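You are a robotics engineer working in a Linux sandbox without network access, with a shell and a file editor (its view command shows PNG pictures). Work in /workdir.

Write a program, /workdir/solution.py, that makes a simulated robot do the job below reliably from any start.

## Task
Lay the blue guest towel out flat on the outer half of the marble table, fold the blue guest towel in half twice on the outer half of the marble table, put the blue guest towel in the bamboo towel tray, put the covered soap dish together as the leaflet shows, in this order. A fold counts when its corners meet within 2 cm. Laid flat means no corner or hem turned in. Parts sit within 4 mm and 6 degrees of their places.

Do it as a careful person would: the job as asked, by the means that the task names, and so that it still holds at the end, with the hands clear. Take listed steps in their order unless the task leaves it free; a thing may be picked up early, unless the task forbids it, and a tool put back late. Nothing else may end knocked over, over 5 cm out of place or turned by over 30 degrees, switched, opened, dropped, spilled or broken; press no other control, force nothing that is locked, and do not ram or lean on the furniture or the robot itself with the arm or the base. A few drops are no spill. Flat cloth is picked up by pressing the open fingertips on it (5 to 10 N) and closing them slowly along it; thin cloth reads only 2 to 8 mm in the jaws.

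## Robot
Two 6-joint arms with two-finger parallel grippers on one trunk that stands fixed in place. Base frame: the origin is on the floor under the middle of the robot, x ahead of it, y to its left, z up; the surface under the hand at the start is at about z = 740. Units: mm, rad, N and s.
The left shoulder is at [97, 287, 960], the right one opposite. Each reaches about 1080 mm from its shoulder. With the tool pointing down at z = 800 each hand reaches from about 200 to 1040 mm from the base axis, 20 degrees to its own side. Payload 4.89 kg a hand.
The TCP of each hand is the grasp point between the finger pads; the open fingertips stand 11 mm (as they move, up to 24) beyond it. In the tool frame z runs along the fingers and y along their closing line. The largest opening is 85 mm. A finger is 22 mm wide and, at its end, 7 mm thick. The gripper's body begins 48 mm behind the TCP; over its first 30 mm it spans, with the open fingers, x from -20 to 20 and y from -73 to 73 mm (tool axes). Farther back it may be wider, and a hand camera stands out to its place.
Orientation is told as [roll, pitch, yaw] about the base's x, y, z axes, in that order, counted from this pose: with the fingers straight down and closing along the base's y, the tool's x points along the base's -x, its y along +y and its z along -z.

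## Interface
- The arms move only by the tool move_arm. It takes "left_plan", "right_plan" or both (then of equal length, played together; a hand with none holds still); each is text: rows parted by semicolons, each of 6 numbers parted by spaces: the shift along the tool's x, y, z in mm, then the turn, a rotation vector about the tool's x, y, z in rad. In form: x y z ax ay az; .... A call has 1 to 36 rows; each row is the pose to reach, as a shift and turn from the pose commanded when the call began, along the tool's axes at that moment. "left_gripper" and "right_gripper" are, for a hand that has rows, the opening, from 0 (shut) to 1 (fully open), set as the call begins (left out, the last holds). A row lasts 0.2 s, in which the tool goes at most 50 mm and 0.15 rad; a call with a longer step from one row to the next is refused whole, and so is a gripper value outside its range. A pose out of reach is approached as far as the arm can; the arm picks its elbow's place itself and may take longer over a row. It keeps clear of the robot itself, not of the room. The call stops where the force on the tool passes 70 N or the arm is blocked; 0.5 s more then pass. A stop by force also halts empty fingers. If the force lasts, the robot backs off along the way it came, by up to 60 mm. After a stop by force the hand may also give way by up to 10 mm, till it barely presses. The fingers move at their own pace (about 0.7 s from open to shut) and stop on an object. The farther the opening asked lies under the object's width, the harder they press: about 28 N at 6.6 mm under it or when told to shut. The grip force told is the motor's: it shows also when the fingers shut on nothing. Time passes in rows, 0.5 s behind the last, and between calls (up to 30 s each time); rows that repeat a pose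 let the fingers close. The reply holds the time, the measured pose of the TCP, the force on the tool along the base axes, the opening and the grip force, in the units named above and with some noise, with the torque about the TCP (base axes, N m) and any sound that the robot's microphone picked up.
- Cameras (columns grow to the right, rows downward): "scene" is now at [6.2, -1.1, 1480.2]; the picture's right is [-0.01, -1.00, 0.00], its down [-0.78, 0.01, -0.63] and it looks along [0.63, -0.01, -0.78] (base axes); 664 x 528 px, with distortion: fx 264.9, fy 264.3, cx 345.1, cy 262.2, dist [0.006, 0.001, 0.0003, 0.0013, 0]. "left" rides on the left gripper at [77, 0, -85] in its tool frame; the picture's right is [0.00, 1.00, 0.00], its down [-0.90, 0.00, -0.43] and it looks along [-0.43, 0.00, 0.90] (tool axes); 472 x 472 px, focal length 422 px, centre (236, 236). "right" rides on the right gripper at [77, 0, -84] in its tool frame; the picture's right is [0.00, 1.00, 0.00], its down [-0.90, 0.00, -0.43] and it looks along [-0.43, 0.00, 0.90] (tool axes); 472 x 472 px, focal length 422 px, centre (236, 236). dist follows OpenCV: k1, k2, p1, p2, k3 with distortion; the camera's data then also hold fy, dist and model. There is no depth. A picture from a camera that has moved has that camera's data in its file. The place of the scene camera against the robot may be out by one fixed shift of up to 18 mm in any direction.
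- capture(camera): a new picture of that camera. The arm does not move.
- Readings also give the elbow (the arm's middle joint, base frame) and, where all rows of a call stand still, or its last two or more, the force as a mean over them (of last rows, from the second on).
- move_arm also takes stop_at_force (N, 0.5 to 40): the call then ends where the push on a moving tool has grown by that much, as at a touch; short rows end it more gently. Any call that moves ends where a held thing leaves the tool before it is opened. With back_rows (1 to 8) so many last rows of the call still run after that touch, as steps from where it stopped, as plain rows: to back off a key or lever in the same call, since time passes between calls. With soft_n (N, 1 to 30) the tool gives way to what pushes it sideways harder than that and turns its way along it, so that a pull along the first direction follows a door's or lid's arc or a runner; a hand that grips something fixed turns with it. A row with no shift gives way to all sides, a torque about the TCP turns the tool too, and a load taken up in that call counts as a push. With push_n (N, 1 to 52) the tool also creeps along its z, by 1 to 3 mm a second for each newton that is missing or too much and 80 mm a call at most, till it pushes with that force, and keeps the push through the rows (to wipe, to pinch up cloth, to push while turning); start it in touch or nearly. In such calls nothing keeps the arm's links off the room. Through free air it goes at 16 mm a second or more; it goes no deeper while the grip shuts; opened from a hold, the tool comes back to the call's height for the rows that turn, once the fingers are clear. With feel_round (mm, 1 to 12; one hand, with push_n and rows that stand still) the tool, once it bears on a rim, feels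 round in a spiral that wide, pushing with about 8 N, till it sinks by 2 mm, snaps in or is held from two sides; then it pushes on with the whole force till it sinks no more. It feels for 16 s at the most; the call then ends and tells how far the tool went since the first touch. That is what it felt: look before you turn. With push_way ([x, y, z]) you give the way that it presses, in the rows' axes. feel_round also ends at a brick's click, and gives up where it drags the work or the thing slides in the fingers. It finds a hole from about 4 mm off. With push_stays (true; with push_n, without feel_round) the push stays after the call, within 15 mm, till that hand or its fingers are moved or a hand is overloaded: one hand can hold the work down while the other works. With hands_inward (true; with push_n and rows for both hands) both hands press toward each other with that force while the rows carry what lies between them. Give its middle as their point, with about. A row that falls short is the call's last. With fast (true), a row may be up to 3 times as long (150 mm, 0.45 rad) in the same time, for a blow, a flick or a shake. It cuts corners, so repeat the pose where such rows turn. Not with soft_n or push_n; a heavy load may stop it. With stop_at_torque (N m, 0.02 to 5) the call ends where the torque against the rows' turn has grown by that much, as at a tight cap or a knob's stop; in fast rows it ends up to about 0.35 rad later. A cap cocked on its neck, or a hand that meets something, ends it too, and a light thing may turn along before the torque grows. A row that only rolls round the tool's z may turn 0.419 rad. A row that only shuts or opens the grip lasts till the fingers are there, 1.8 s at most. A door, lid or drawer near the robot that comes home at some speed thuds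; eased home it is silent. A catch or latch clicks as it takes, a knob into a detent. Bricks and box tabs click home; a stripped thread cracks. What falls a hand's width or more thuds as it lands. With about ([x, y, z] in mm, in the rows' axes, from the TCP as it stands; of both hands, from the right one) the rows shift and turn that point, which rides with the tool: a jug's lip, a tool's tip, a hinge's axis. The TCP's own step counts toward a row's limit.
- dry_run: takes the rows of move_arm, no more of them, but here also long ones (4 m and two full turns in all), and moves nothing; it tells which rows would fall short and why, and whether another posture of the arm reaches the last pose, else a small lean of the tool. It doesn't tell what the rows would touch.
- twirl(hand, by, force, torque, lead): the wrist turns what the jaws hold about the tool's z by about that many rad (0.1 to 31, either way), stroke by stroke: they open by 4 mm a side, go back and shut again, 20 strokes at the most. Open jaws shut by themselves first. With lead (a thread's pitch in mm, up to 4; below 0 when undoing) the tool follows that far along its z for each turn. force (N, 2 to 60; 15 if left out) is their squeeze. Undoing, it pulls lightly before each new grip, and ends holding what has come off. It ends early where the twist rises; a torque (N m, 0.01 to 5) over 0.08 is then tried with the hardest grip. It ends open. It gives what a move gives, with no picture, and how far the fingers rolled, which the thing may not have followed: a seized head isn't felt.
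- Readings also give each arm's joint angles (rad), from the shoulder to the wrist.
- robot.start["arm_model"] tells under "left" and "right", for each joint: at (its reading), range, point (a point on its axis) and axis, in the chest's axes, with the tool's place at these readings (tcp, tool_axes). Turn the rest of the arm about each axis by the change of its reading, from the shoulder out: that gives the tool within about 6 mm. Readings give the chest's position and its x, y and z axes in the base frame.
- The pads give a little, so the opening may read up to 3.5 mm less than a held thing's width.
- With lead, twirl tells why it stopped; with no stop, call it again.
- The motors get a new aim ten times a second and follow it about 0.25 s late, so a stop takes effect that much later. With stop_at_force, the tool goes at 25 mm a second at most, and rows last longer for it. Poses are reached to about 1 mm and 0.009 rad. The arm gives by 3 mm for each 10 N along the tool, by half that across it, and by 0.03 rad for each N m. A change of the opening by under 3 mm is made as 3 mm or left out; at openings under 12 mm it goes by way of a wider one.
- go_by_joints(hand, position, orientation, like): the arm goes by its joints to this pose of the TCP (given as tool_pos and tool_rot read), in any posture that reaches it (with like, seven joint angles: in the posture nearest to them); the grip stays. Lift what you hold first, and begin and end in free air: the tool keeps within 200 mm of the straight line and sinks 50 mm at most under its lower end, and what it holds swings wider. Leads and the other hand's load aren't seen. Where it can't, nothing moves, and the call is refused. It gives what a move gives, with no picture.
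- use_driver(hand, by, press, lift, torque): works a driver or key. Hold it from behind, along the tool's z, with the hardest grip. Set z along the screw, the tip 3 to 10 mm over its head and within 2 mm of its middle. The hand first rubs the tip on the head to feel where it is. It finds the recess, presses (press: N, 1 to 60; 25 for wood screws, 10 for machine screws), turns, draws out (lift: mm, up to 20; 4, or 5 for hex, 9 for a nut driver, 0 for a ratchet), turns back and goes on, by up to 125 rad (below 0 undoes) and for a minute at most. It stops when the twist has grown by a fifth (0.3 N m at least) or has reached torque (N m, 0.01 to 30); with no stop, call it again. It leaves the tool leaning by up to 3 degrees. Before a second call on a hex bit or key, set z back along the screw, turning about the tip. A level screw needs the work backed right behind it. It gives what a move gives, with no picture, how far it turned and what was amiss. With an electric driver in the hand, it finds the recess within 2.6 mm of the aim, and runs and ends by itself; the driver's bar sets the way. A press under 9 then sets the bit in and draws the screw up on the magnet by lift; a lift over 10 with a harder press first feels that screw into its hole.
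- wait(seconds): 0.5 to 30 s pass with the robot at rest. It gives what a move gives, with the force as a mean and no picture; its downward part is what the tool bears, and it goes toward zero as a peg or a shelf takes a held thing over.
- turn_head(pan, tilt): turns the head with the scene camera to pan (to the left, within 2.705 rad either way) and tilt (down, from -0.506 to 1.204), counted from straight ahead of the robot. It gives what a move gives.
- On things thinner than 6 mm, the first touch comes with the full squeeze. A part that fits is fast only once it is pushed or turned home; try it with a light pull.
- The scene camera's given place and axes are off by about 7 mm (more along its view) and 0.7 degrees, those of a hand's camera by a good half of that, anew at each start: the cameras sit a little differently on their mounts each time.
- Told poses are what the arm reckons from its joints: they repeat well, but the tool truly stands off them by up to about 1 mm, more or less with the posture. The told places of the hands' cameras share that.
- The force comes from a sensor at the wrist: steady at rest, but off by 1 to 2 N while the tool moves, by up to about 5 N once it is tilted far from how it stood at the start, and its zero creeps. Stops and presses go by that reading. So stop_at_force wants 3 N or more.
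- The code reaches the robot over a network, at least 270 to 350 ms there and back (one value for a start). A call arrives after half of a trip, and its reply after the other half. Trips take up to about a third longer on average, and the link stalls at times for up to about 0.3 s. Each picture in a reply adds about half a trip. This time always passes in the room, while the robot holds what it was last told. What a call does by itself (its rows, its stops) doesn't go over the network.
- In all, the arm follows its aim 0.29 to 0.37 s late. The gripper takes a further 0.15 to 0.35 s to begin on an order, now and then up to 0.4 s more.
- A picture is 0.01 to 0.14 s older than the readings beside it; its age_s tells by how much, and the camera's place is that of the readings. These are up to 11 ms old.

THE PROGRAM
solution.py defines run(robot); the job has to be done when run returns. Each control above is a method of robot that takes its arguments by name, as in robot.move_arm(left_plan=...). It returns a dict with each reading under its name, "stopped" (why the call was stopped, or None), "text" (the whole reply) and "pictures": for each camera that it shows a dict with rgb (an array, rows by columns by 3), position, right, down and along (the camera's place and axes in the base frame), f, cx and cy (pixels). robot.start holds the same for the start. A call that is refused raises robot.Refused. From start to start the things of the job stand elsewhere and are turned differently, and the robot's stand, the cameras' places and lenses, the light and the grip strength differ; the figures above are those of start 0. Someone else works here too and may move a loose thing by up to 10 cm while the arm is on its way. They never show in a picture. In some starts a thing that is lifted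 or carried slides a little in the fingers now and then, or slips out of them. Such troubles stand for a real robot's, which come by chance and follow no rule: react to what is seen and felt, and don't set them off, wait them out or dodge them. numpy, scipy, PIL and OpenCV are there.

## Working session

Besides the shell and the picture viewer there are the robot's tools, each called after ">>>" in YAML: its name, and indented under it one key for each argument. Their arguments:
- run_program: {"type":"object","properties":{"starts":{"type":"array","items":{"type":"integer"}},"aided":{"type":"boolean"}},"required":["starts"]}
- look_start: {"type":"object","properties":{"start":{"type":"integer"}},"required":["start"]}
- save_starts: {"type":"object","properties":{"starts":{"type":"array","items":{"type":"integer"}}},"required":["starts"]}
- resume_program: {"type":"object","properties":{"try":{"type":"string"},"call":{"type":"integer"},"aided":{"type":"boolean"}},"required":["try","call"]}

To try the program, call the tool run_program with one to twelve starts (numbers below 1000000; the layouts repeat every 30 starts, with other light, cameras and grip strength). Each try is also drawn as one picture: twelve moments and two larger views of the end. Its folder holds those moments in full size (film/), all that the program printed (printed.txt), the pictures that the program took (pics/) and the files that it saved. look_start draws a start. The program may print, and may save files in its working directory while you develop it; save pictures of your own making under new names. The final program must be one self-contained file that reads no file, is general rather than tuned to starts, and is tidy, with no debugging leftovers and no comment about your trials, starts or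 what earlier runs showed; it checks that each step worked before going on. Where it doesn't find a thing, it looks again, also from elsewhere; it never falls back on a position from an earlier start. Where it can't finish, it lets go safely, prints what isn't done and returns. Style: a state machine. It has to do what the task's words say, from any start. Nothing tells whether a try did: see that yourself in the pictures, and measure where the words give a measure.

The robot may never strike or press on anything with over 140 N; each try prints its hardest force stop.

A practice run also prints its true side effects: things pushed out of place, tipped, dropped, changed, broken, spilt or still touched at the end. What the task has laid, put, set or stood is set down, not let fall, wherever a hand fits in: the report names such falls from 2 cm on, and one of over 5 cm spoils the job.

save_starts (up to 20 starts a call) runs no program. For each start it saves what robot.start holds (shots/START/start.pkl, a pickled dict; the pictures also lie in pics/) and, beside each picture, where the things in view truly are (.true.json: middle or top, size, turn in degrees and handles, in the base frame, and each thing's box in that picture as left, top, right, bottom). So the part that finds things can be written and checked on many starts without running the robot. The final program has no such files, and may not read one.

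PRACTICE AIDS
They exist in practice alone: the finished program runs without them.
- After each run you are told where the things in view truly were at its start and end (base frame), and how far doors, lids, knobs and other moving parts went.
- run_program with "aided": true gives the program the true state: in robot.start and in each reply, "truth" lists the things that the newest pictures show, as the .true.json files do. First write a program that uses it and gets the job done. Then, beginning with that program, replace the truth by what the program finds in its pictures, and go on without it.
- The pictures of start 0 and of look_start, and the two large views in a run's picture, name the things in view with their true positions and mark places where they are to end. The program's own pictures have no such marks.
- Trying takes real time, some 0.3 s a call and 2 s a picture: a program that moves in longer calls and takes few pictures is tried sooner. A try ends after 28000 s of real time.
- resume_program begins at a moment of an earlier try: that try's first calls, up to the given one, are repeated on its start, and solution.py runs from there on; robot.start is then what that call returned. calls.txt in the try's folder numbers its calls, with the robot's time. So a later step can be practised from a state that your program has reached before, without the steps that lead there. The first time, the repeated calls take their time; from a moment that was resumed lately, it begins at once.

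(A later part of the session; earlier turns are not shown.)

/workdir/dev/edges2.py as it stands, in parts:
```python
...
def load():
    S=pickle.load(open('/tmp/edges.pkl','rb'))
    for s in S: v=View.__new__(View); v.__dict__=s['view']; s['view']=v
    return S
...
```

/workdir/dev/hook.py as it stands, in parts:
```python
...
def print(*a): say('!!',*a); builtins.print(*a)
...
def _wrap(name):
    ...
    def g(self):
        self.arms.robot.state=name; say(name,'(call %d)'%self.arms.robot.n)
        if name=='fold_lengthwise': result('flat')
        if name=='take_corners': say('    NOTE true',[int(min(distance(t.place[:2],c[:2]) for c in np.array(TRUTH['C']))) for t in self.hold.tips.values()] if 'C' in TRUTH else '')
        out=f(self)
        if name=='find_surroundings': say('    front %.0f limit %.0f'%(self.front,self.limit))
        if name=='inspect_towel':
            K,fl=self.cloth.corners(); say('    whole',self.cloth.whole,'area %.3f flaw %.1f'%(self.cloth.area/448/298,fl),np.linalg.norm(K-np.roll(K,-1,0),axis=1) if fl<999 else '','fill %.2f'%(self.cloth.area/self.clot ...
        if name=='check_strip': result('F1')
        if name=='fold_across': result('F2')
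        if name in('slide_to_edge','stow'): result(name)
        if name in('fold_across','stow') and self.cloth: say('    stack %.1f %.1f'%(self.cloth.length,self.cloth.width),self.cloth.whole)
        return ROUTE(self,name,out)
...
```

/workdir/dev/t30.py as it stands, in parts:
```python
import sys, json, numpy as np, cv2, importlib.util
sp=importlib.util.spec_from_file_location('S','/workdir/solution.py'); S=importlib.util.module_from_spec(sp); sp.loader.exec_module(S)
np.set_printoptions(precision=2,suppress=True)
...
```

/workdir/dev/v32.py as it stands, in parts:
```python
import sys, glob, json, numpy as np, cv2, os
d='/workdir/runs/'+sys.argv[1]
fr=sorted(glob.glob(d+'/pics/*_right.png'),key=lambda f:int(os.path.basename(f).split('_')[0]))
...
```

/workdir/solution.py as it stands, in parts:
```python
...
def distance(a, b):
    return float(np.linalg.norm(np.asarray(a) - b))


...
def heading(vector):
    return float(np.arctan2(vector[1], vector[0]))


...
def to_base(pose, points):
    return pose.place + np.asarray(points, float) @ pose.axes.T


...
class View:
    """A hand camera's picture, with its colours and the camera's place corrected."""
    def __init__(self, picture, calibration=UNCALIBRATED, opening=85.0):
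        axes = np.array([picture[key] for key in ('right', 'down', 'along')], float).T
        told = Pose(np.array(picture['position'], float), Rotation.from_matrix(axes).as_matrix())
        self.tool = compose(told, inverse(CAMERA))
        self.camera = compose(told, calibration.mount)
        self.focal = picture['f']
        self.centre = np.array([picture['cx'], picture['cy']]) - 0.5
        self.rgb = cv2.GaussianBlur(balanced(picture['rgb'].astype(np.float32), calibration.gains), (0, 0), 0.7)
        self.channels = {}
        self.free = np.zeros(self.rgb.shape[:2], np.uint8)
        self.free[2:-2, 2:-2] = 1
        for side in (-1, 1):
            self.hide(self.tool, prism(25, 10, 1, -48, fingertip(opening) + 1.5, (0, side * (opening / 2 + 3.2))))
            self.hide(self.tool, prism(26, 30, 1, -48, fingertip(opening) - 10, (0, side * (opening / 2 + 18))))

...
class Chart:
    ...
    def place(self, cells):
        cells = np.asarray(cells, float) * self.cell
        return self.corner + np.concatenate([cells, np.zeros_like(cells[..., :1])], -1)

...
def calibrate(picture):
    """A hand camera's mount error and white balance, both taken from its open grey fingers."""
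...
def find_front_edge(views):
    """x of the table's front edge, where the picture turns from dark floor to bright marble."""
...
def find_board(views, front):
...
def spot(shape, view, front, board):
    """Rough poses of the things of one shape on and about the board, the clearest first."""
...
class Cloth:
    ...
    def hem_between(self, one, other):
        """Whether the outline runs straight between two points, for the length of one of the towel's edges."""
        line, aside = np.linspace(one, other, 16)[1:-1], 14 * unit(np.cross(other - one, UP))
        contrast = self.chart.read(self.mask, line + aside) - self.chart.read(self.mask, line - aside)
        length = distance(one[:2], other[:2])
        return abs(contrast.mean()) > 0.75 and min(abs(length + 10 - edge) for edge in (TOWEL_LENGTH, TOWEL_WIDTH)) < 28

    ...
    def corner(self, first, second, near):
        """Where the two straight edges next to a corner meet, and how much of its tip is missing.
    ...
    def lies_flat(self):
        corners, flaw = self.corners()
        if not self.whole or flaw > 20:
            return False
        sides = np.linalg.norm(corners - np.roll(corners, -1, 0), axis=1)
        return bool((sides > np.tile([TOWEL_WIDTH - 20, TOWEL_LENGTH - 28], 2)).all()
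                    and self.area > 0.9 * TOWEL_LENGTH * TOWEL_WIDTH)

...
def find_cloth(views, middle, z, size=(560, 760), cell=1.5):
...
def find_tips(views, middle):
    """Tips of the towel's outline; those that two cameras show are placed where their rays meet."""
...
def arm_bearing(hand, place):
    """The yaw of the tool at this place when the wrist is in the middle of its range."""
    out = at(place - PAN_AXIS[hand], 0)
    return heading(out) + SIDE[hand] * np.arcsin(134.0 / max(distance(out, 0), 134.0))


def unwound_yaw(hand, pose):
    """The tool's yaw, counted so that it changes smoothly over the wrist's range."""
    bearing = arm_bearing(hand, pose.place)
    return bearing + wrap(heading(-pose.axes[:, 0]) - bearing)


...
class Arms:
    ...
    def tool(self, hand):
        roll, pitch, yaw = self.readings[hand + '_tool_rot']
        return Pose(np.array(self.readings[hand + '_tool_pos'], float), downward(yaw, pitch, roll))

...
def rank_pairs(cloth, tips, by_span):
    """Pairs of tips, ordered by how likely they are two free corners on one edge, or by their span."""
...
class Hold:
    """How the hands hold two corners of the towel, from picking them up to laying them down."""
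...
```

View /tmp/v.png

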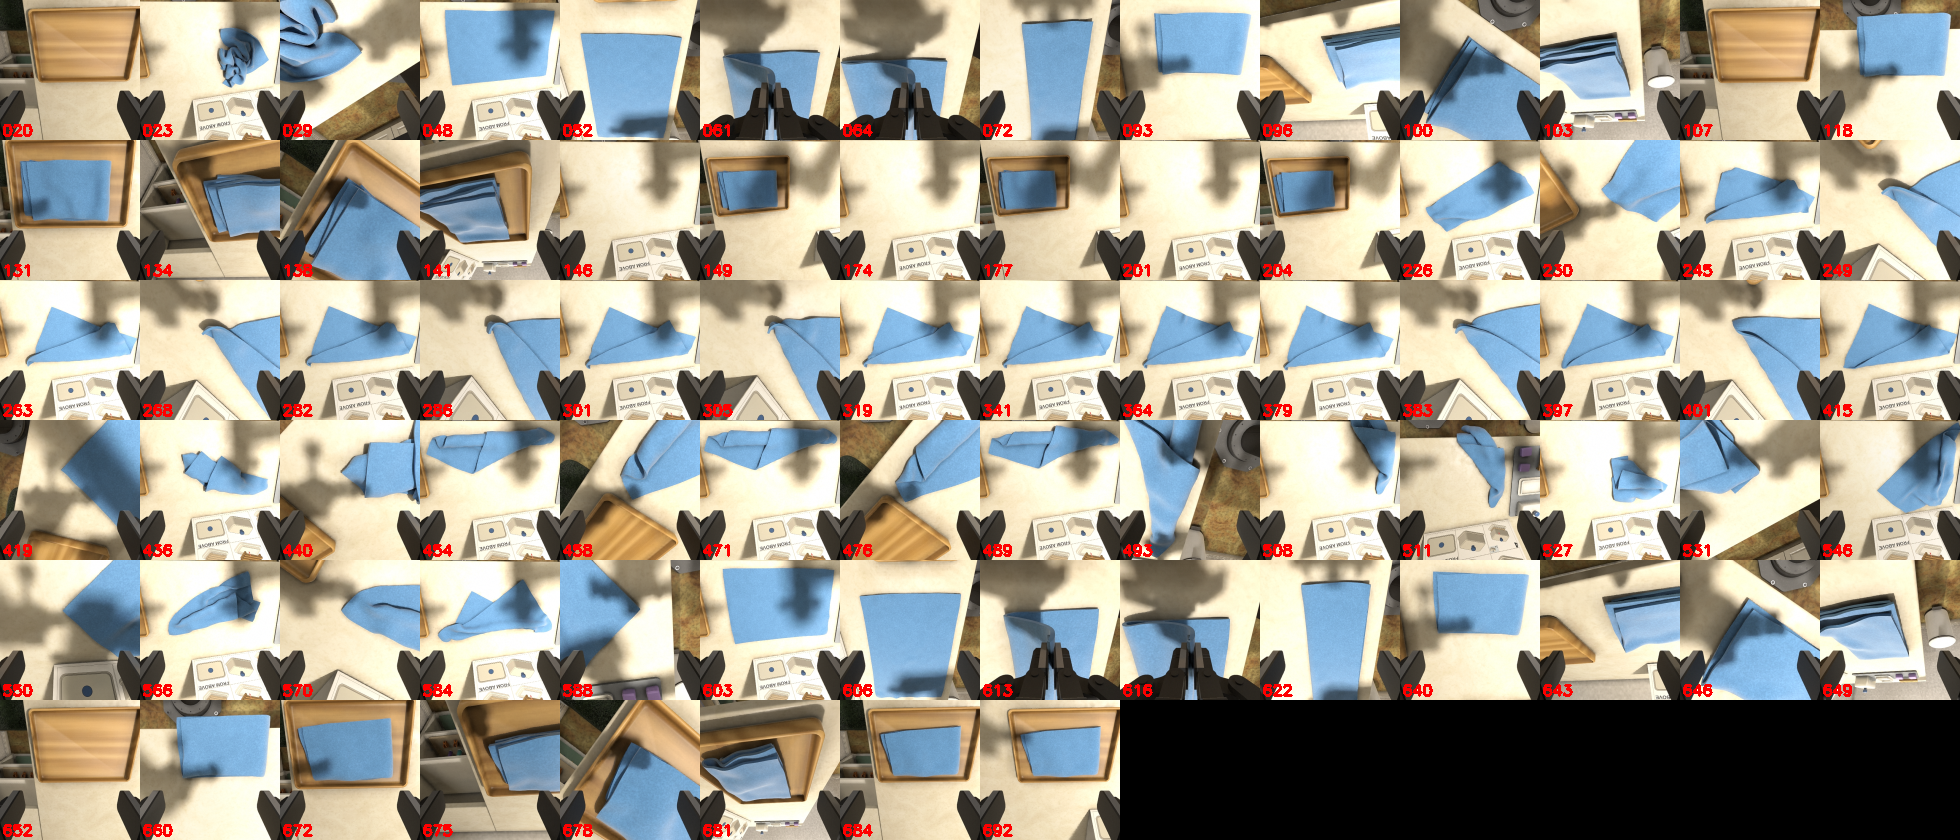

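View /tmp/w.png

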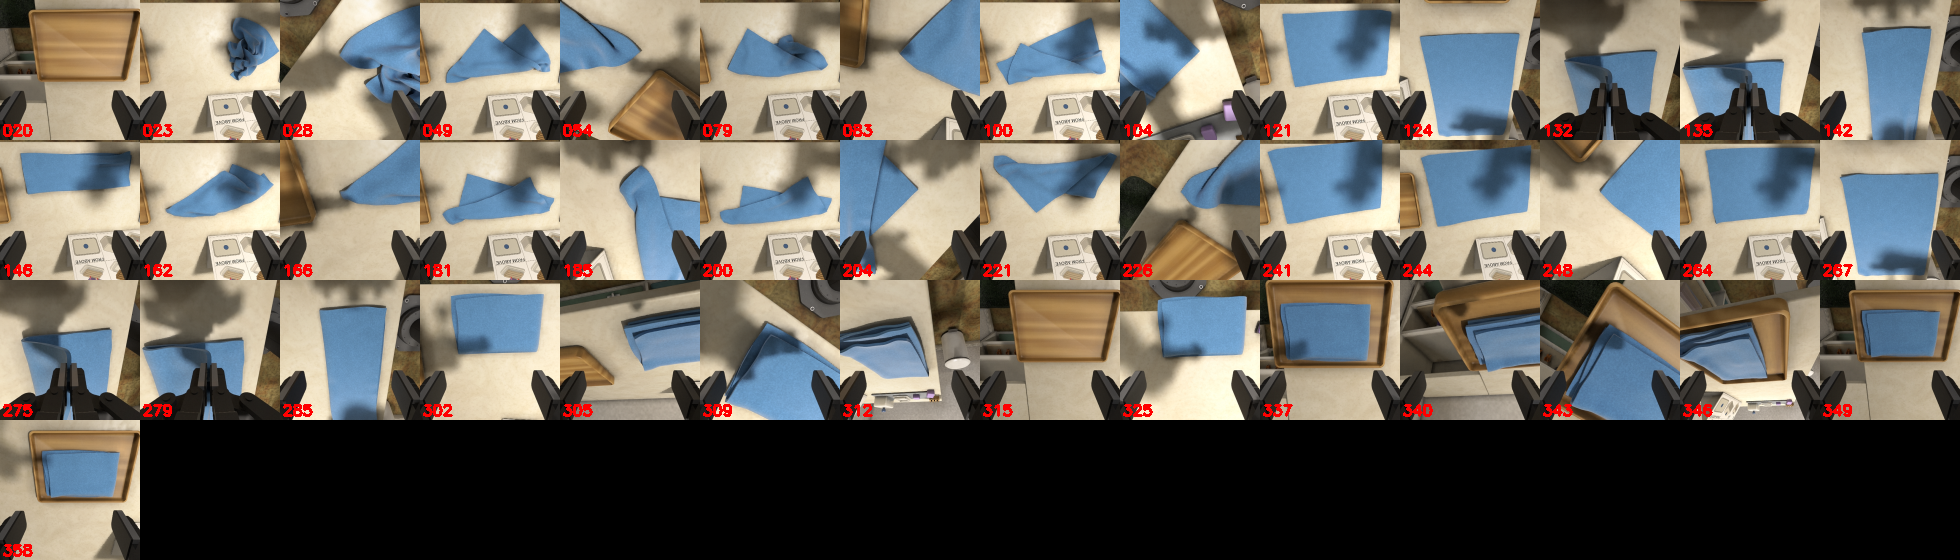

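```bash
cd /workdir; cat > dev/t31.py <<'EOF'
import sys, json, glob, os, numpy as np, cv2, importlib.util
sp=importlib.util.spec_from_file_location('S',sys.argv[2] if len(sys.argv)>2 else '/workdir/solution.py'); S=importlib.util.module_from_spec(sp); sp.loader.exec_module(S)
np.set_printoptions(precision=0,suppress=True)
d='/workdir/runs/'+sys.argv[1]
def pic(f):
    p=json.load(open(f[:-4]+'.json')); p['rgb']=cv2.imread(f)[...,::-1]; return p
fs=sorted([f for f in glob.glob(d+'/pics/*.png') if 'scene' not in f and not os.path.basename(f).startswith('000')],key=lambda f:int(os.path.basename(f).split('_')[0]))
P=[pic(f) for f in fs]; num=lambda i:os.path.basename(fs[i]).split('_')[0]
cal={'left':S.calibrate(P[0]),'right':S.calibrate(P[1])}
V=lambda i:S.View(P[i],cal['left' if 'left' in fs[i] else 'right'])
front=S.find_front_edge([V(0),V(1)]); v=V(2); b=S.find_board([v],front)
limit=min(S.to_base(p,s.vertices)[:,1].min() for s,p in [(S.BOARD,b)]+[(s,p) for s in (S.SOAP,S.GRID) for p in S.spot(s,v,front,b) if p.place[0]<front+380])
print('front %.0f limit %.0f'%(front,limit)); T=[]
for i in range(4,len(fs)-3):
    if not('left' in fs[i] and 'right' in fs[i+1] and P[i]['position'][2]>1200 and P[i]['right'][2]<-0.1 and P[i+1]['right'][2]>0.1): continue
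    views=[V(i),V(i+1)]; c=S.find_cloth(views,np.array([front+175,limit-269,740.]),746.5)
    if not c: continue
    tips=S.find_tips(views,c.middle); ok=[t for t in tips if (t.place+16*t.inward)[0]>front+8 and (t.place+16*t.inward)[1]<limit-35]
    print(num(i+1),'flat' if c.lies_flat() else '','tips',' '.join('%s%.2f%s'%(t.place[:2],t.clutter,'' if any(t is o for o in ok) else 'X') for t in tips))
    im=c.chart.rgb[...,::-1].clip(0,255).astype(np.uint8).copy(); px=lambda p:tuple(((p[:2]-c.chart.corner[:2])/c.chart.cell)[::-1].astype(int))
    for t in tips: cv2.circle(im,px(t.place),6,(0,160,0) if any(t is o for o in ok) else (0,0,255),2)
    if not c.lies_flat():
        for pr in S.rank_pairs(c,ok,False)[:3]:
            h=S.Hold(pr,c.middle)
            print('     ',pr['left'].place[:2],pr['right'].place[:2],'len %.0f head %.0f'%(S.distance(h.span,0),np.degrees(S.heading(h.span))),'hem',c.hem_between(pr['left'].place,pr['right'].place),'relyaw',[int(np.degrees(S.unwound_yaw(k,g)-S.arm_bearing(k,g.place))) for k,g in h.grasps.items()])
    if 'left' in fs[i+2] and 'right' in fs[i+3] and P[i+2]['position'][2]<1060:
        g=[V(k).tool.place for k in (i+2,i+3)]; print('      chosen',g[0][:2],g[1][:2]); cv2.line(im,px(g[0]),px(g[1]),(0,0,0),2)
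    im=cv2.resize(im[::-1,::-1],None,fx=0.6,fy=0.6,interpolation=cv2.INTER_AREA); cv2.putText(im,num(i+1),(2,20),0,0.7,(0,0,255),2); T.append(im)
while len(T)%6: T.append(np.zeros_like(T[0]))
cv2.imwrite('/tmp/v.png',np.vstack([np.hstack(T[i:i+6]) for i in range(0,len(T),6)]))
EOF
python3 dev/t31.py 033_start117
```

```text
front 347 limit 411
023  tips [592. 359.]0.29 [451. 124.]0.30 [688. 136.]0.39 [686. 220.]0.43 [534. 121.]0.50
      [592. 359.] [451. 124.] len 274 head 59 hem False relyaw [-17, 98]
      [688. 136.] [451. 124.] len 237 head 3 hem False relyaw [27, -81]
      [686. 220.] [451. 124.] len 254 head 22 hem False relyaw [135, -81]
      chosen [588. 343.] [462. 139.]
048 flat tips [670. -84.]0.30 [661. 358.]0.31 [379. -75.]0.32 [379. 360.]0.33
226  tips [560. 370.]0.28 [ 597. -101.]0.31 [704. -28.]0.32 [423. 207.]0.39
      [560. 370.] [423. 207.] len 212 head 50 hem False relyaw [-28, 39]
      [560. 370.] [704. -28.] len 423 head 110 hem False relyaw [-28, 51]
      [560. 370.] [ 597. -101.] len 473 head 95 hem False relyaw [-28, -45]
      chosen [554. 355.] [604. -87.]
245  tips [ 652. -103.]0.19 [579. 390.]0.31 [646. 351.]0.33 [459. -22.]0.38 [498. 275.]0.42
      [646. 351.] [ 652. -103.] len 454 head 91 hem True relyaw [-71, 29]
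      [ 652. -103.] [459. -22.] len 210 head -23 hem False relyaw [79, -81]
      [498. 275.] [459. -22.] len 300 head 83 hem False relyaw [62, 98]
      chosen [632. 344.] [641. -92.]
263  tips [664. -99.]0.19 [590. 403.]0.30X [441.  13.]0.30 [661. 371.]0.35 [510. 278.]0.41
      [664. -99.] [441.  13.] len 249 head -27 hem False relyaw [83, -102]
      [661. 371.] [664. -99.] len 470 head 90 hem False relyaw [-61, 34]
      [510. 278.] [441.  13.] len 273 head 75 hem False relyaw [63, 77]
      chosen [648. 362.] [652. -90.]
282  tips [678. -96.]0.26 [584. 399.]0.29X [440.   3.]0.31 [659. 364.]0.37 [515. 271.]0.42
      [659. 364.] [678. -96.] len 460 head 92 hem True relyaw [-60, 44]
      [678. -96.] [440.   3.] len 258 head -23 hem False relyaw [92, -102]
      [515. 271.] [440.   3.] len 279 head 74 hem False relyaw [62, 77]
      chosen [648. 355.] [664. -88.]
301  tips [ 690. -104.]0.25 [582. 394.]0.29X [443.   2.]0.30 [501. 254.]0.34 [659. 357.]0.39
      [659. 357.] [ 690. -104.] len 463 head 94 hem True relyaw [-62, 45]
      [ 690. -104.] [443.   2.] len 269 head -23 hem False relyaw [92, -104]
      [501. 254.] [443.   2.] len 259 head 77 hem False relyaw [80, 75]
      chosen [646. 348.] [676. -96.]
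319  tips [ 666. -108.]0.20 [583. 387.]0.29 [445.  -5.]0.30 [511. 256.]0.36 [665. 347.]0.37
      [583. 387.] [445.  -5.] len 415 head 71 hem True relyaw [13, -102]
      [ 666. -108.] [445.  -5.] len 244 head -25 hem False relyaw [84, -102]
      [511. 256.] [445.  -5.] len 269 head 76 hem False relyaw [76, 77]
341  tips [ 666. -105.]0.21 [583. 386.]0.29 [439.  -4.]0.30 [511. 258.]0.37 [664. 346.]0.38
      [664. 346.] [ 666. -105.] len 450 head 90 hem True relyaw [-62, 37]
      [583. 386.] [439.  -4.] len 416 head 70 hem True relyaw [14, -109]
      [ 666. -105.] [439.  -4.] len 248 head -24 hem False relyaw [85, -109]
364  tips [ 686. -113.]0.24 [584. 385.]0.29 [437.  -7.]0.29 [506. 257.]0.36 [665. 345.]0.38
      [ 686. -113.] [437.  -7.] len 271 head -23 hem True relyaw [87, -104]
      [665. 345.] [ 686. -113.] len 459 head 93 hem True relyaw [-62, 40]
      [584. 385.] [437.  -7.] len 418 head 69 hem True relyaw [14, -104]
379  tips [ 676. -106.]0.21 [588. 383.]0.29 [435.  -9.]0.29 [507. 255.]0.35 [669. 344.]0.38
      [ 676. -106.] [435.  -9.] len 260 head -22 hem True relyaw [84, -104]
      [669. 344.] [ 676. -106.] len 450 head 91 hem True relyaw [-60, 36]
      [588. 383.] [435.  -9.] len 420 head 69 hem True relyaw [11, -104]
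      chosen [655. 334.] [664. -94.]
397  tips [580. 388.]0.29 [430.  -1.]0.30 [ 670. -107.]0.31 [665. 343.]0.37 [515. 253.]0.42
      [665. 343.] [ 670. -107.] len 451 head 91 hem True relyaw [-62, 44]
      [580. 388.] [430.  -1.] len 416 head 69 hem True relyaw [14, -105]
      [ 670. -107.] [430.  -1.] len 263 head -24 hem False relyaw [92, -105]
      chosen [652. 334.] [656. -99.]
415  tips [573. 404.]0.29X [430.   5.]0.30 [ 676. -108.]0.34 [659. 364.]0.37
      [ 676. -108.] [430.   5.] len 270 head -25 hem True relyaw [72, -104]
      [659. 364.] [ 676. -108.] len 472 head 92 hem False relyaw [-60, 24]
      [659. 364.] [430.   5.] len 425 head 57 hem False relyaw [-60, -104]
      chosen [670. -97.] [445.  11.]
436  tips [594. 361.]0.31 [473. -23.]0.32 [543. -20.]0.38 [624.  61.]0.38 [463.  50.]0.40 [483. 134.]0.41
      [624.  61.] [473. -23.] len 172 head 29 hem False relyaw [80, -69]
      [594. 361.] [483. 134.] len 252 head 64 hem False relyaw [30, 48]
      [594. 361.] [624.  61.] len 301 head 96 hem False relyaw [-149, 29]
      chosen [603. 346.] [483. -11.]
454  tips [403. 359.]0.28 [ 459. -152.]0.33 [ 399. -112.]0.36
      [403. 359.] [ 399. -112.] len 471 head 89 hem False relyaw [4, -78]
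      [403. 359.] [ 459. -152.] len 514 head 96 hem False relyaw [4, -3]
      chosen [409. 344.] [ 413. -102.]
471  tips [424. 369.]0.26 [ 448. -157.]0.32
      [424. 369.] [ 448. -157.] len 526 head 93 hem False relyaw [-27, 2]
      chosen [420. 354.] [406. -96.]
489  tips [417. 383.]0.25 [ 456. -145.]0.32 [369. 108.]0.45
      [417. 383.] [369. 108.] len 279 head 80 hem False relyaw [-8, 57]
      [369. 108.] [ 456. -145.] len 268 head 109 hem False relyaw [129, -178]
      [417. 383.] [ 456. -145.] len 529 head 94 hem False relyaw [-8, 1]
      chosen [419. 366.] [382. 115.]
508  tips [662. 315.]0.24 [347. 168.]0.33 [392. 346.]0.43
      [662. 315.] [347. 168.] len 347 head 25 hem False relyaw [-103, -81]
      [392. 346.] [347. 168.] len 183 head 76 hem False relyaw [32, 98]
      [662. 315.] [392. 346.] len 272 head -6 hem False relyaw [-103, -15]
511  tips [661. 315.]0.23 [312. 195.]0.39X [392. 349.]0.43
      [661. 315.] [392. 349.] len 271 head -7 hem False relyaw [-104, -18]
527  tips [615. 351.]0.29 [490.  89.]0.34 [663.  98.]0.39 [477. 158.]0.40
      [615. 351.] [490.  89.] len 291 head 65 hem False relyaw [4, 105]
      [615. 351.] [477. 158.] len 238 head 55 hem False relyaw [4, 22]
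      [615. 351.] [663.  98.] len 258 head 101 hem False relyaw [-175, 5]
      chosen [617. 336.] [500. 102.]
546  tips [618.  26.]0.29 [353. 374.]0.31 [714. 327.]0.37 [741. 152.]0.39
      [714. 327.] [618.  26.] len 316 head 72 hem False relyaw [118, -31]
      [741. 152.] [618.  26.] len 176 head 46 hem False relyaw [84, -31]
      [353. 374.] [618.  26.] len 438 head 127 hem False relyaw [48, -31]
      chosen [725. 156.] [619.  41.]
566  tips [625. -92.]0.30 [387. 238.]0.33 [591. 275.]0.38 [511. 310.]0.40
      [591. 275.] [387. 238.] len 208 head 10 hem False relyaw [-67, 12]
      [511. 310.] [625. -92.] len 418 head 106 hem False relyaw [25, 17]
      [591. 275.] [625. -92.] len 369 head 95 hem False relyaw [-67, 17]
      chosen [519. 297.] [615. -80.]
584  tips [635. 379.]0.29 [ 619. -135.]0.30 [455.  12.]0.30 [415. 220.]0.32
      [635. 379.] [415. 220.] len 272 head 36 hem True relyaw [-35, 30]
      [415. 220.] [455.  12.] len 212 head 101 hem False relyaw [90, 70]
      [455.  12.] [ 619. -135.] len 220 head 138 hem False relyaw [135, 154]
      chosen [627. 365.] [432. 218.]
603 flat tips [673. -75.]0.30 [380. -84.]0.31 [664. 359.]0.32 [388. 357.]0.34
```

View /tmp/v.png

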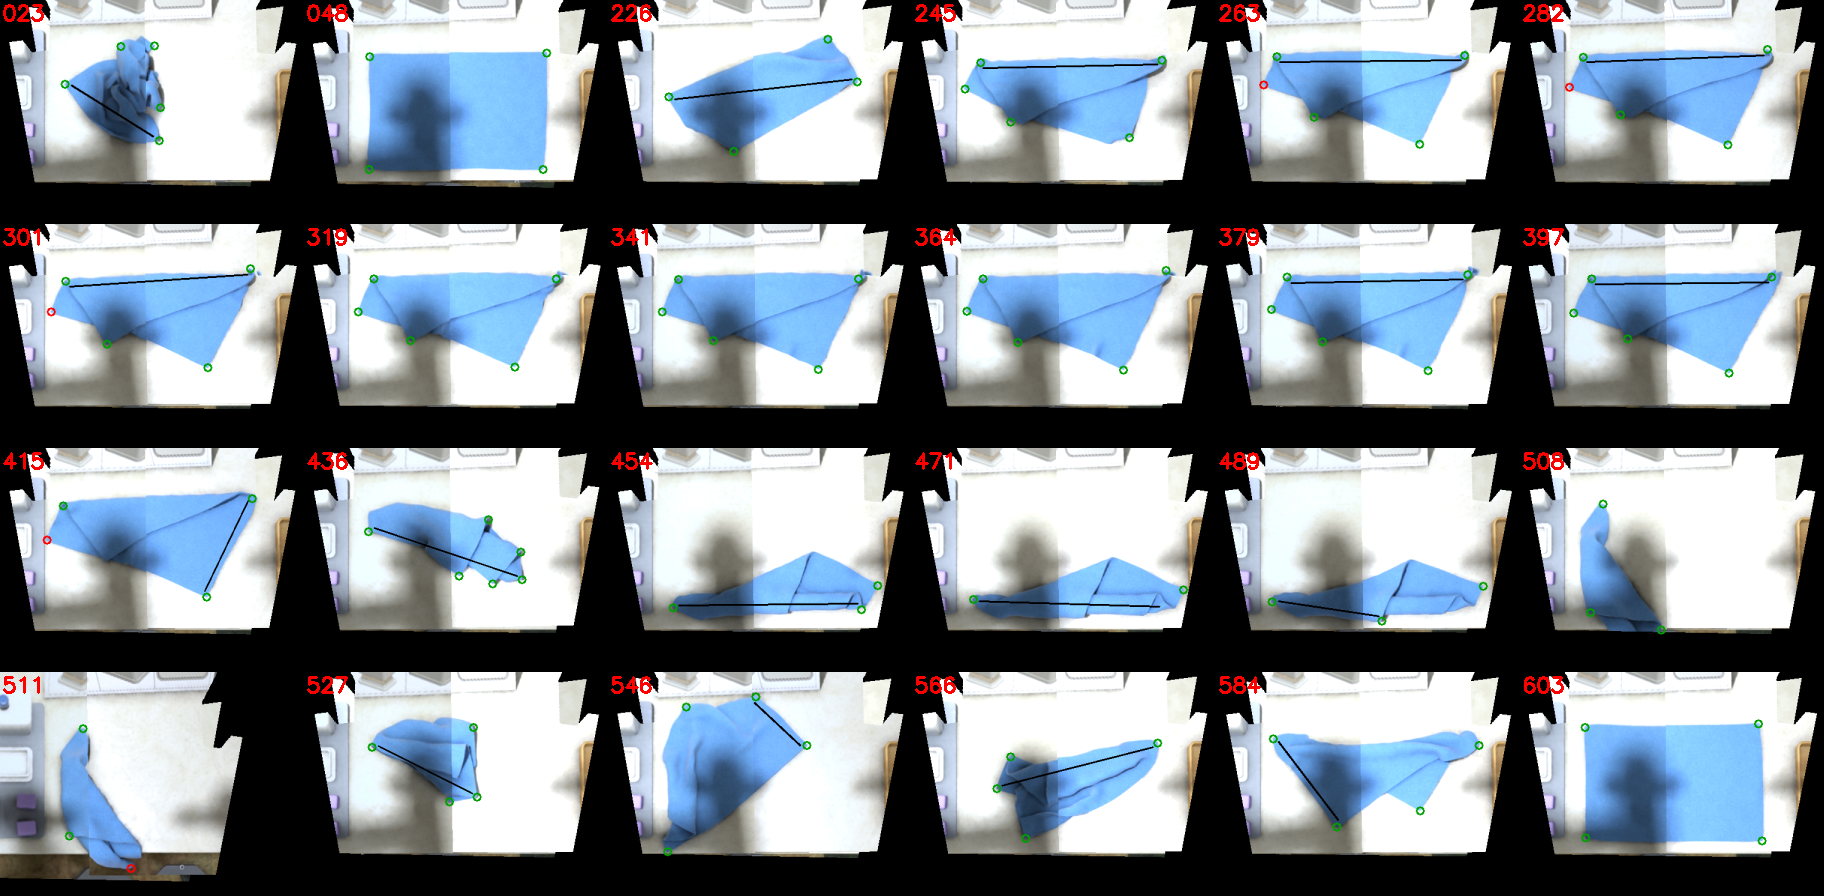

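```bash
cd /workdir; python3 dev/t31.py 033_start112 | cut -c1-150; cp /tmp/v.png /tmp/v1.png; python3 dev/t31.py 033_start111 | cut -c1-150; cp /tmp/v.png /tmp/v2.png;  python3 dev/t31.py 033_start118 | cut -c1-150; cp /tmp/v.png /tmp/v3.png; python3 dev/t31.py 030_start100 | cut -c1-150; python3 -c "
import cv2,numpy as np
cv2.imwrite('/tmp/w.png',np.vstack([cv2.imread('/tmp/%s.png'%n) for n in ('v1','v2','v3','v')]))"
```

```text
front 397 limit 277
023  tips [607. 281.]0.30X [459.  52.]0.34 [735.  72.]0.39 [558.  26.]0.43 [714. 129.]0.47
      [735.  72.] [459.  52.] len 277 head 4 hem False relyaw [100, -86]
      [714. 129.] [459.  52.] len 266 head 17 hem False relyaw [142, -86]
      [735.  72.] [558.  26.] len 183 head 15 hem False relyaw [100, -72]
      chosen [720.  75.] [470.  62.]
049  tips [ 698. -241.]0.26 [699. 246.]0.30 [490. -70.]0.30 [481. 100.]0.32
      [490. -70.] [ 698. -241.] len 269 head 141 hem True relyaw [130, -148]
      [699. 246.] [481. 100.] len 263 head 34 hem False relyaw [-33, 46]
      [481. 100.] [ 698. -241.] len 403 head 123 hem False relyaw [107, 31]
      chosen [507. -68.] [ 688. -228.]
079  tips [ 641. -229.]0.29 [ 489. -135.]0.29 [669. 229.]0.31 [522.  41.]0.37
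      [ 489. -135.] [ 641. -229.] len 179 head 148 hem False relyaw [141, -172]
      [522.  41.] [ 489. -135.] len 179 head 79 hem False relyaw [89, 82]
      [522.  41.] [ 641. -229.] len 295 head 114 hem False relyaw [89, -172]
      chosen [667. 214.] [ 638. -213.]
100  tips [705. 225.]0.30 [461. 130.]0.31 [ 707. -231.]0.33 [ 619. -269.]0.36 [ 543. -166.]0.37 [599. 196.]0.49
      [705. 225.] [461. 130.] len 261 head 21 hem True relyaw [-23, 23]
      [461. 130.] [ 543. -166.] len 307 head 106 hem True relyaw [85, 95]
      [705. 225.] [ 707. -231.] len 456 head 90 hem True relyaw [-23, 56]
      chosen [697. 211.] [475. 122.]
121 flat tips [ 721. -213.]0.31 [ 431. -218.]0.31 [713. 225.]0.32 [435. 216.]0.35
146  tips [ 580. -218.]0.29 [ 436. -223.]0.30 [576. 215.]0.31 [438. 201.]0.35
      [576. 215.] [ 580. -218.] len 433 head 91 hem True relyaw [-35, 41]
      [438. 201.] [ 436. -223.] len 425 head 90 hem True relyaw [81, -56]
      [576. 215.] [ 436. -223.] len 460 head 72 hem False relyaw [-35, -56]
162  tips [ 643. -235.]0.24 [571. 235.]0.30 [479.  47.]0.39 [522. 193.]0.42
      [571. 235.] [479.  47.] len 210 head 64 hem False relyaw [3, 74]
      [479.  47.] [ 643. -235.] len 326 head 120 hem False relyaw [136, -15]
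      [522. 193.] [ 643. -235.] len 444 head 106 hem False relyaw [80, -15]
      chosen [569. 219.] [ 646. -219.]
181  tips [ 508. -136.]0.30 [643. 258.]0.30X [ 665. -254.]0.31 [539. 127.]0.32 [700. 233.]0.36 [ 715. -217.]0.36
      [700. 233.] [ 715. -217.] len 450 head 92 hem True relyaw [-44, 72]
      [539. 127.] [ 508. -136.] len 265 head 83 hem False relyaw [90, 96]
      [ 508. -136.] [ 665. -254.] len 197 head 143 hem False relyaw [153, 160]
      chosen [688. 223.] [ 699. -214.]
200  tips [ 658. -262.]0.29 [ 554. -156.]0.30 [643. 250.]0.31 [536. 118.]0.32 [706. 234.]0.36
      [536. 118.] [ 554. -156.] len 274 head 94 hem False relyaw [93, 105]
      [643. 250.] [536. 118.] len 170 head 51 hem False relyaw [34, 38]
      [706. 234.] [536. 118.] len 206 head 34 hem False relyaw [-41, 38]
      chosen [553. 115.] [ 567. -147.]
221  tips [ 666. -113.]0.30 [ 439. -248.]0.31 [451. 236.]0.32 [621. 144.]0.35 [ 516. -241.]0.39
      [ 666. -113.] [ 439. -248.] len 264 head 31 hem False relyaw [113, -58]
      [451. 236.] [ 666. -113.] len 411 head 122 hem False relyaw [36, 64]
      [621. 144.] [451. 236.] len 193 head -28 hem False relyaw [-52, -20]
      chosen [ 650. -111.] [ 453. -239.]
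241  tips [ 700. -233.]0.31 [678. 192.]0.32 [ 424. -267.]0.34 [406. 174.]0.34
      [ 700. -233.] [ 424. -267.] len 277 head 7 hem True relyaw [89, -37]
      [678. 192.] [406. 174.] len 272 head 4 hem True relyaw [-34, -4]
      [678. 192.] [ 700. -233.] len 425 head 93 hem True relyaw [-34, 46]
244 flat tips [ 703. -238.]0.30 [677. 194.]0.31 [ 426. -267.]0.31 [387. 170.]0.32X
      chosen [667. 183.] [ 691. -228.]
264 flat tips [ 704. -204.]0.28 [ 422. -211.]0.31 [710. 223.]0.33 [422. 228.]0.33
front 399 limit 425
023  tips [630. 321.]0.26 [511.  95.]0.26 [708. 100.]0.39 [713. 205.]0.46 [561. 234.]0.52
      [630. 321.] [511.  95.] len 256 head 62 hem False relyaw [8, 127]
      [708. 100.] [511.  95.] len 197 head 2 hem False relyaw [24, -52]
      [630. 321.] [708. 100.] len 234 head 110 hem False relyaw [-171, -20]
      chosen [632. 305.] [515. 110.]
046  tips [755. -48.]0.30 [483. 371.]0.31 [695. 386.]0.31 [459. -27.]0.37
      [695. 386.] [483. 371.] len 213 head 4 hem False relyaw [-43, -24]
      [755. -48.] [459. -27.] len 296 head -4 hem False relyaw [73, -98]
      [695. 386.] [755. -48.] len 438 head 98 hem False relyaw [-43, 29]
      chosen [742. -38.] [474. -21.]
064  tips [740. -53.]0.32 [710. 378.]0.32 [467. 372.]0.32 [459. -49.]0.33
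      [740. -53.] [459. -49.] len 280 head -1 hem True relyaw [72, -76]
      [467. 372.] [459. -49.] len 422 head 89 hem True relyaw [21, -76]
      [710. 378.] [467. 372.] len 243 head 1 hem False relyaw [-44, -21]
      chosen [726. -42.] [470. -38.]
085 flat tips [701. 333.]0.31 [410. 323.]0.32 [ 711. -103.]0.32 [ 432. -115.]0.34
111  tips [ 577. -112.]0.31 [562. 332.]0.32 [ 436. -116.]0.33 [427. 326.]0.35
      [562. 332.] [ 577. -112.] len 444 head 92 hem True relyaw [-43, 25]
      [427. 326.] [ 436. -116.] len 443 head 91 hem True relyaw [42, -66]
      [562. 332.] [ 436. -116.] len 465 head 74 hem False relyaw [-43, -66]
139  tips [635. -88.]0.29 [695. -52.]0.32 [591. 379.]0.33 [455. 239.]0.33 [513. 356.]0.36
      [591. 379.] [455. 239.] len 195 head 46 hem False relyaw [-31, 44]
      [591. 379.] [695. -52.] len 444 head 104 hem False relyaw [-31, 47]
      [455. 239.] [635. -88.] len 373 head 119 hem False relyaw [98, -39]
      chosen [585. 364.] [639. -73.]
159  tips [ 659. -104.]0.29 [633. 408.]0.29X [494.   2.]0.32 [718. 372.]0.36 [704. -62.]0.37 [562. 276.]0.46
      [562. 276.] [494.   2.] len 282 head 76 hem True relyaw [71, 85]
      [718. 372.] [704. -62.] len 434 head 88 hem True relyaw [-60, 66]
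      [494.   2.] [ 659. -104.] len 196 head 147 hem False relyaw [146, 142]
      chosen [577. 271.] [508.   9.]
180  tips [663.  42.]0.31 [431. -89.]0.31 [683. 247.]0.33 [442. 400.]0.35 [502. -95.]0.39
      [442. 400.] [683. 247.] len 286 head 148 hem True relyaw [-163, 61]
      [663.  42.] [431. -89.] len 266 head 30 hem False relyaw [102, -86]
      [683. 247.] [431. -89.] len 420 head 53 hem False relyaw [-75, -86]
      chosen [451. 386.] [666. 243.]
203  tips [684. -78.]0.23 [454. 280.]0.32 [622. 305.]0.40 [536. 320.]0.47
      [622. 305.] [684. -78.] len 388 head 99 hem False relyaw [-51, 22]
      [536. 320.] [684. -78.] len 425 head 110 hem False relyaw [22, 22]
      [454. 280.] [684. -78.] len 426 head 123 hem False relyaw [63, 22]
      chosen [542. 305.] [673. -67.]
222  tips [ 683. -126.]0.28 [684. 388.]0.29 [450. 240.]0.33 [711. 142.]0.40
      [684. 388.] [450. 240.] len 277 head 32 hem True relyaw [-19, 26]
      [711. 142.] [ 683. -126.] len 269 head 84 hem True relyaw [127, 1]
      [684. 388.] [711. 142.] len 247 head 96 hem False relyaw [160, 82]
      chosen [681. 371.] [466. 236.]
240 flat tips [724. 362.]0.31 [441. -75.]0.32 [730. -69.]0.32 [441. 359.]0.35
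front 446 limit 332
023  tips [685. 337.]0.32X [746.  94.]0.40 [528. 124.]0.42 [758. 203.]0.44 [592. 109.]0.50
      [746.  94.] [528. 124.] len 221 head -8 hem False relyaw [25, -72]
      [758. 203.] [592. 109.] len 191 head 29 hem False relyaw [132, -59]
      [758. 203.] [528. 124.] len 244 head 19 hem False relyaw [132, -72]
      chosen [745. 195.] [598. 123.]
051  tips [578. 230.]0.30 [656. -60.]0.30 [725. 306.]0.36 [721. -39.]0.38
      [578. 230.] [656. -60.] len 300 head 105 hem False relyaw [84, 138]
      [578. 230.] [721. -39.] len 304 head 118 hem False relyaw [84, -160]
      [725. 306.] [656. -60.] len 373 head 79 hem False relyaw [-14, -41]
      chosen [720. 292.] [660. -44.]
078  tips [ 728. -181.]0.30 [506. -15.]0.35 [601. 246.]0.37 [545. 203.]0.37 [671. 223.]0.40
      [506. -15.] [ 728. -181.] len 277 head 143 hem False relyaw [98, -164]
      [545. 203.] [506. -15.] len 222 head 80 hem False relyaw [90, 38]
      [601. 246.] [506. -15.] len 278 head 70 hem False relyaw [2, 38]
      chosen [601. 231.] [ 721. -166.]
099  tips [ 753. -169.]0.28 [700. 340.]0.30X [505. 126.]0.32 [579.  11.]0.38 [751. 297.]0.38
      [579.  11.] [ 753. -169.] len 250 head 134 hem False relyaw [122, -171]
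      [751. 297.] [505. 126.] len 299 head 35 hem False relyaw [-69, 57]
      [751. 297.] [ 753. -169.] len 466 head 90 hem False relyaw [-69, 8]
      chosen [595.  13.] [ 748. -154.]
122  tips [ 744. -145.]0.28 [728. 285.]0.33 [479. 254.]0.33 [473. -28.]0.33
      [ 744. -145.] [473. -28.] len 295 head -23 hem True relyaw [61, -89]
      [479. 254.] [473. -28.] len 283 head 89 hem False relyaw [105, 90]
      [728. 285.] [479. 254.] len 251 head 7 hem False relyaw [-36, 54]
      chosen [ 734. -130.] [488. -20.]
142  tips [ 769. -192.]0.30 [695. 217.]0.34 [448. 184.]0.37 [ 480. -183.]0.38
      [ 769. -192.] [ 480. -183.] len 290 head -2 hem True relyaw [76, -61]
      [695. 217.] [ 769. -192.] len 416 head 100 hem True relyaw [-28, 35]
      [695. 217.] [448. 184.] len 249 head 8 hem False relyaw [-28, 0]
146  tips [ 769. -191.]0.30 [694. 216.]0.32 [ 485. -188.]0.36 [426. 176.]0.38X
      [ 769. -191.] [ 485. -188.] len 284 head -1 hem True relyaw [79, -52]
      [694. 216.] [ 769. -191.] len 414 head 100 hem True relyaw [-28, 38]
      [694. 216.] [ 485. -188.] len 455 head 63 hem False relyaw [-28, -52]
      chosen [684. 204.] [ 756. -180.]
165 flat tips [ 469. -138.]0.31 [ 753. -144.]0.32 [757. 281.]0.33 [476. 295.]0.33
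front 302 limit 311
023  tips [376.  -3.]0.23 [493. 232.]0.23 [586.  14.]0.39 [425. 137.]0.46 [590. 123.]0.46
      [493. 232.] [376.  -3.] len 263 head 64 hem False relyaw [21, 123]
      [586.  14.] [376.  -3.] len 211 head 5 hem False relyaw [39, -56]
      [493. 232.] [586.  14.] len 237 head 113 hem False relyaw [-158, -15]
      chosen [496. 216.] [379.  11.]
048  tips [613. 280.]0.29 [ 640. -161.]0.30 [ 348. -155.]0.32 [362. 272.]0.32
      [ 640. -161.] [ 348. -155.] len 293 head -1 hem True relyaw [80, -69]
      [613. 280.] [ 640. -161.] len 442 head 94 hem True relyaw [-35, 31]
      [362. 272.] [ 348. -155.] len 427 head 88 hem True relyaw [36, -69]
      chosen [ 630. -149.] [ 358. -144.]
071 flat tips [619. 217.]0.31 [328. 215.]0.31 [ 621. -220.]0.32 [ 338. -221.]0.34
176  tips [ 551. -211.]0.30 [ 674. -159.]0.31 [379. 150.]0.32 [492. 241.]0.33
      [492. 241.] [ 674. -159.] len 440 head 114 hem False relyaw [-4, 55]
      [379. 150.] [ 551. -211.] len 400 head 115 hem False relyaw [111, -33]
      [492. 241.] [ 551. -211.] len 457 head 97 hem False relyaw [-4, -33]
      chosen [488. 226.] [ 659. -154.]
195  tips [595. 258.]0.32 [ 598. -174.]0.32 [ 474. -185.]0.34 [480. 265.]0.34
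      [480. 265.] [ 474. -185.] len 450 head 89 hem True relyaw [43, -50]
      [595. 258.] [ 598. -174.] len 432 head 90 hem False relyaw [-34, 35]
      [595. 258.] [ 474. -185.] len 459 head 75 hem False relyaw [-34, -50]
217  tips [ 541. -201.]0.20 [603.  -5.]0.33 [502. 241.]0.34 [362. 165.]0.35 [410. 226.]0.40
      [603.  -5.] [ 541. -201.] len 206 head 72 hem False relyaw [138, -31]
      [502. 241.] [603.  -5.] len 266 head 112 hem False relyaw [160, 84]
      [362. 165.] [ 541. -201.] len 407 head 116 hem False relyaw [88, -31]
      chosen [494. 226.] [ 546. -188.]
235  tips [ 580. -220.]0.22 [525. 292.]0.30X [379. -98.]0.31 [612. 255.]0.37 [463. 175.]0.44
      [379. -98.] [ 580. -220.] len 234 head 149 hem False relyaw [156, 161]
      [463. 175.] [379. -98.] len 286 head 73 hem False relyaw [85, 84]
      [612. 255.] [379. -98.] len 423 head 57 hem False relyaw [-48, -95]
      chosen [477. 170.] [394. -92.]
256  tips [580. -74.]0.30 [339. 280.]0.30 [ 342. -218.]0.31 [570. 125.]0.33
      [339. 280.] [580. -74.] len 429 head 124 hem False relyaw [40, 56]
      [580. -74.] [ 342. -218.] len 279 head 31 hem False relyaw [111, -53]
      [339. 280.] [570. 125.] len 278 head 146 hem False relyaw [-139, 57]
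      chosen [347. 266.] [565. -72.]
274 flat tips [613. 253.]0.29 [ 604. -168.]0.30 [330. 261.]0.33 [ 319. -182.]0.33
```

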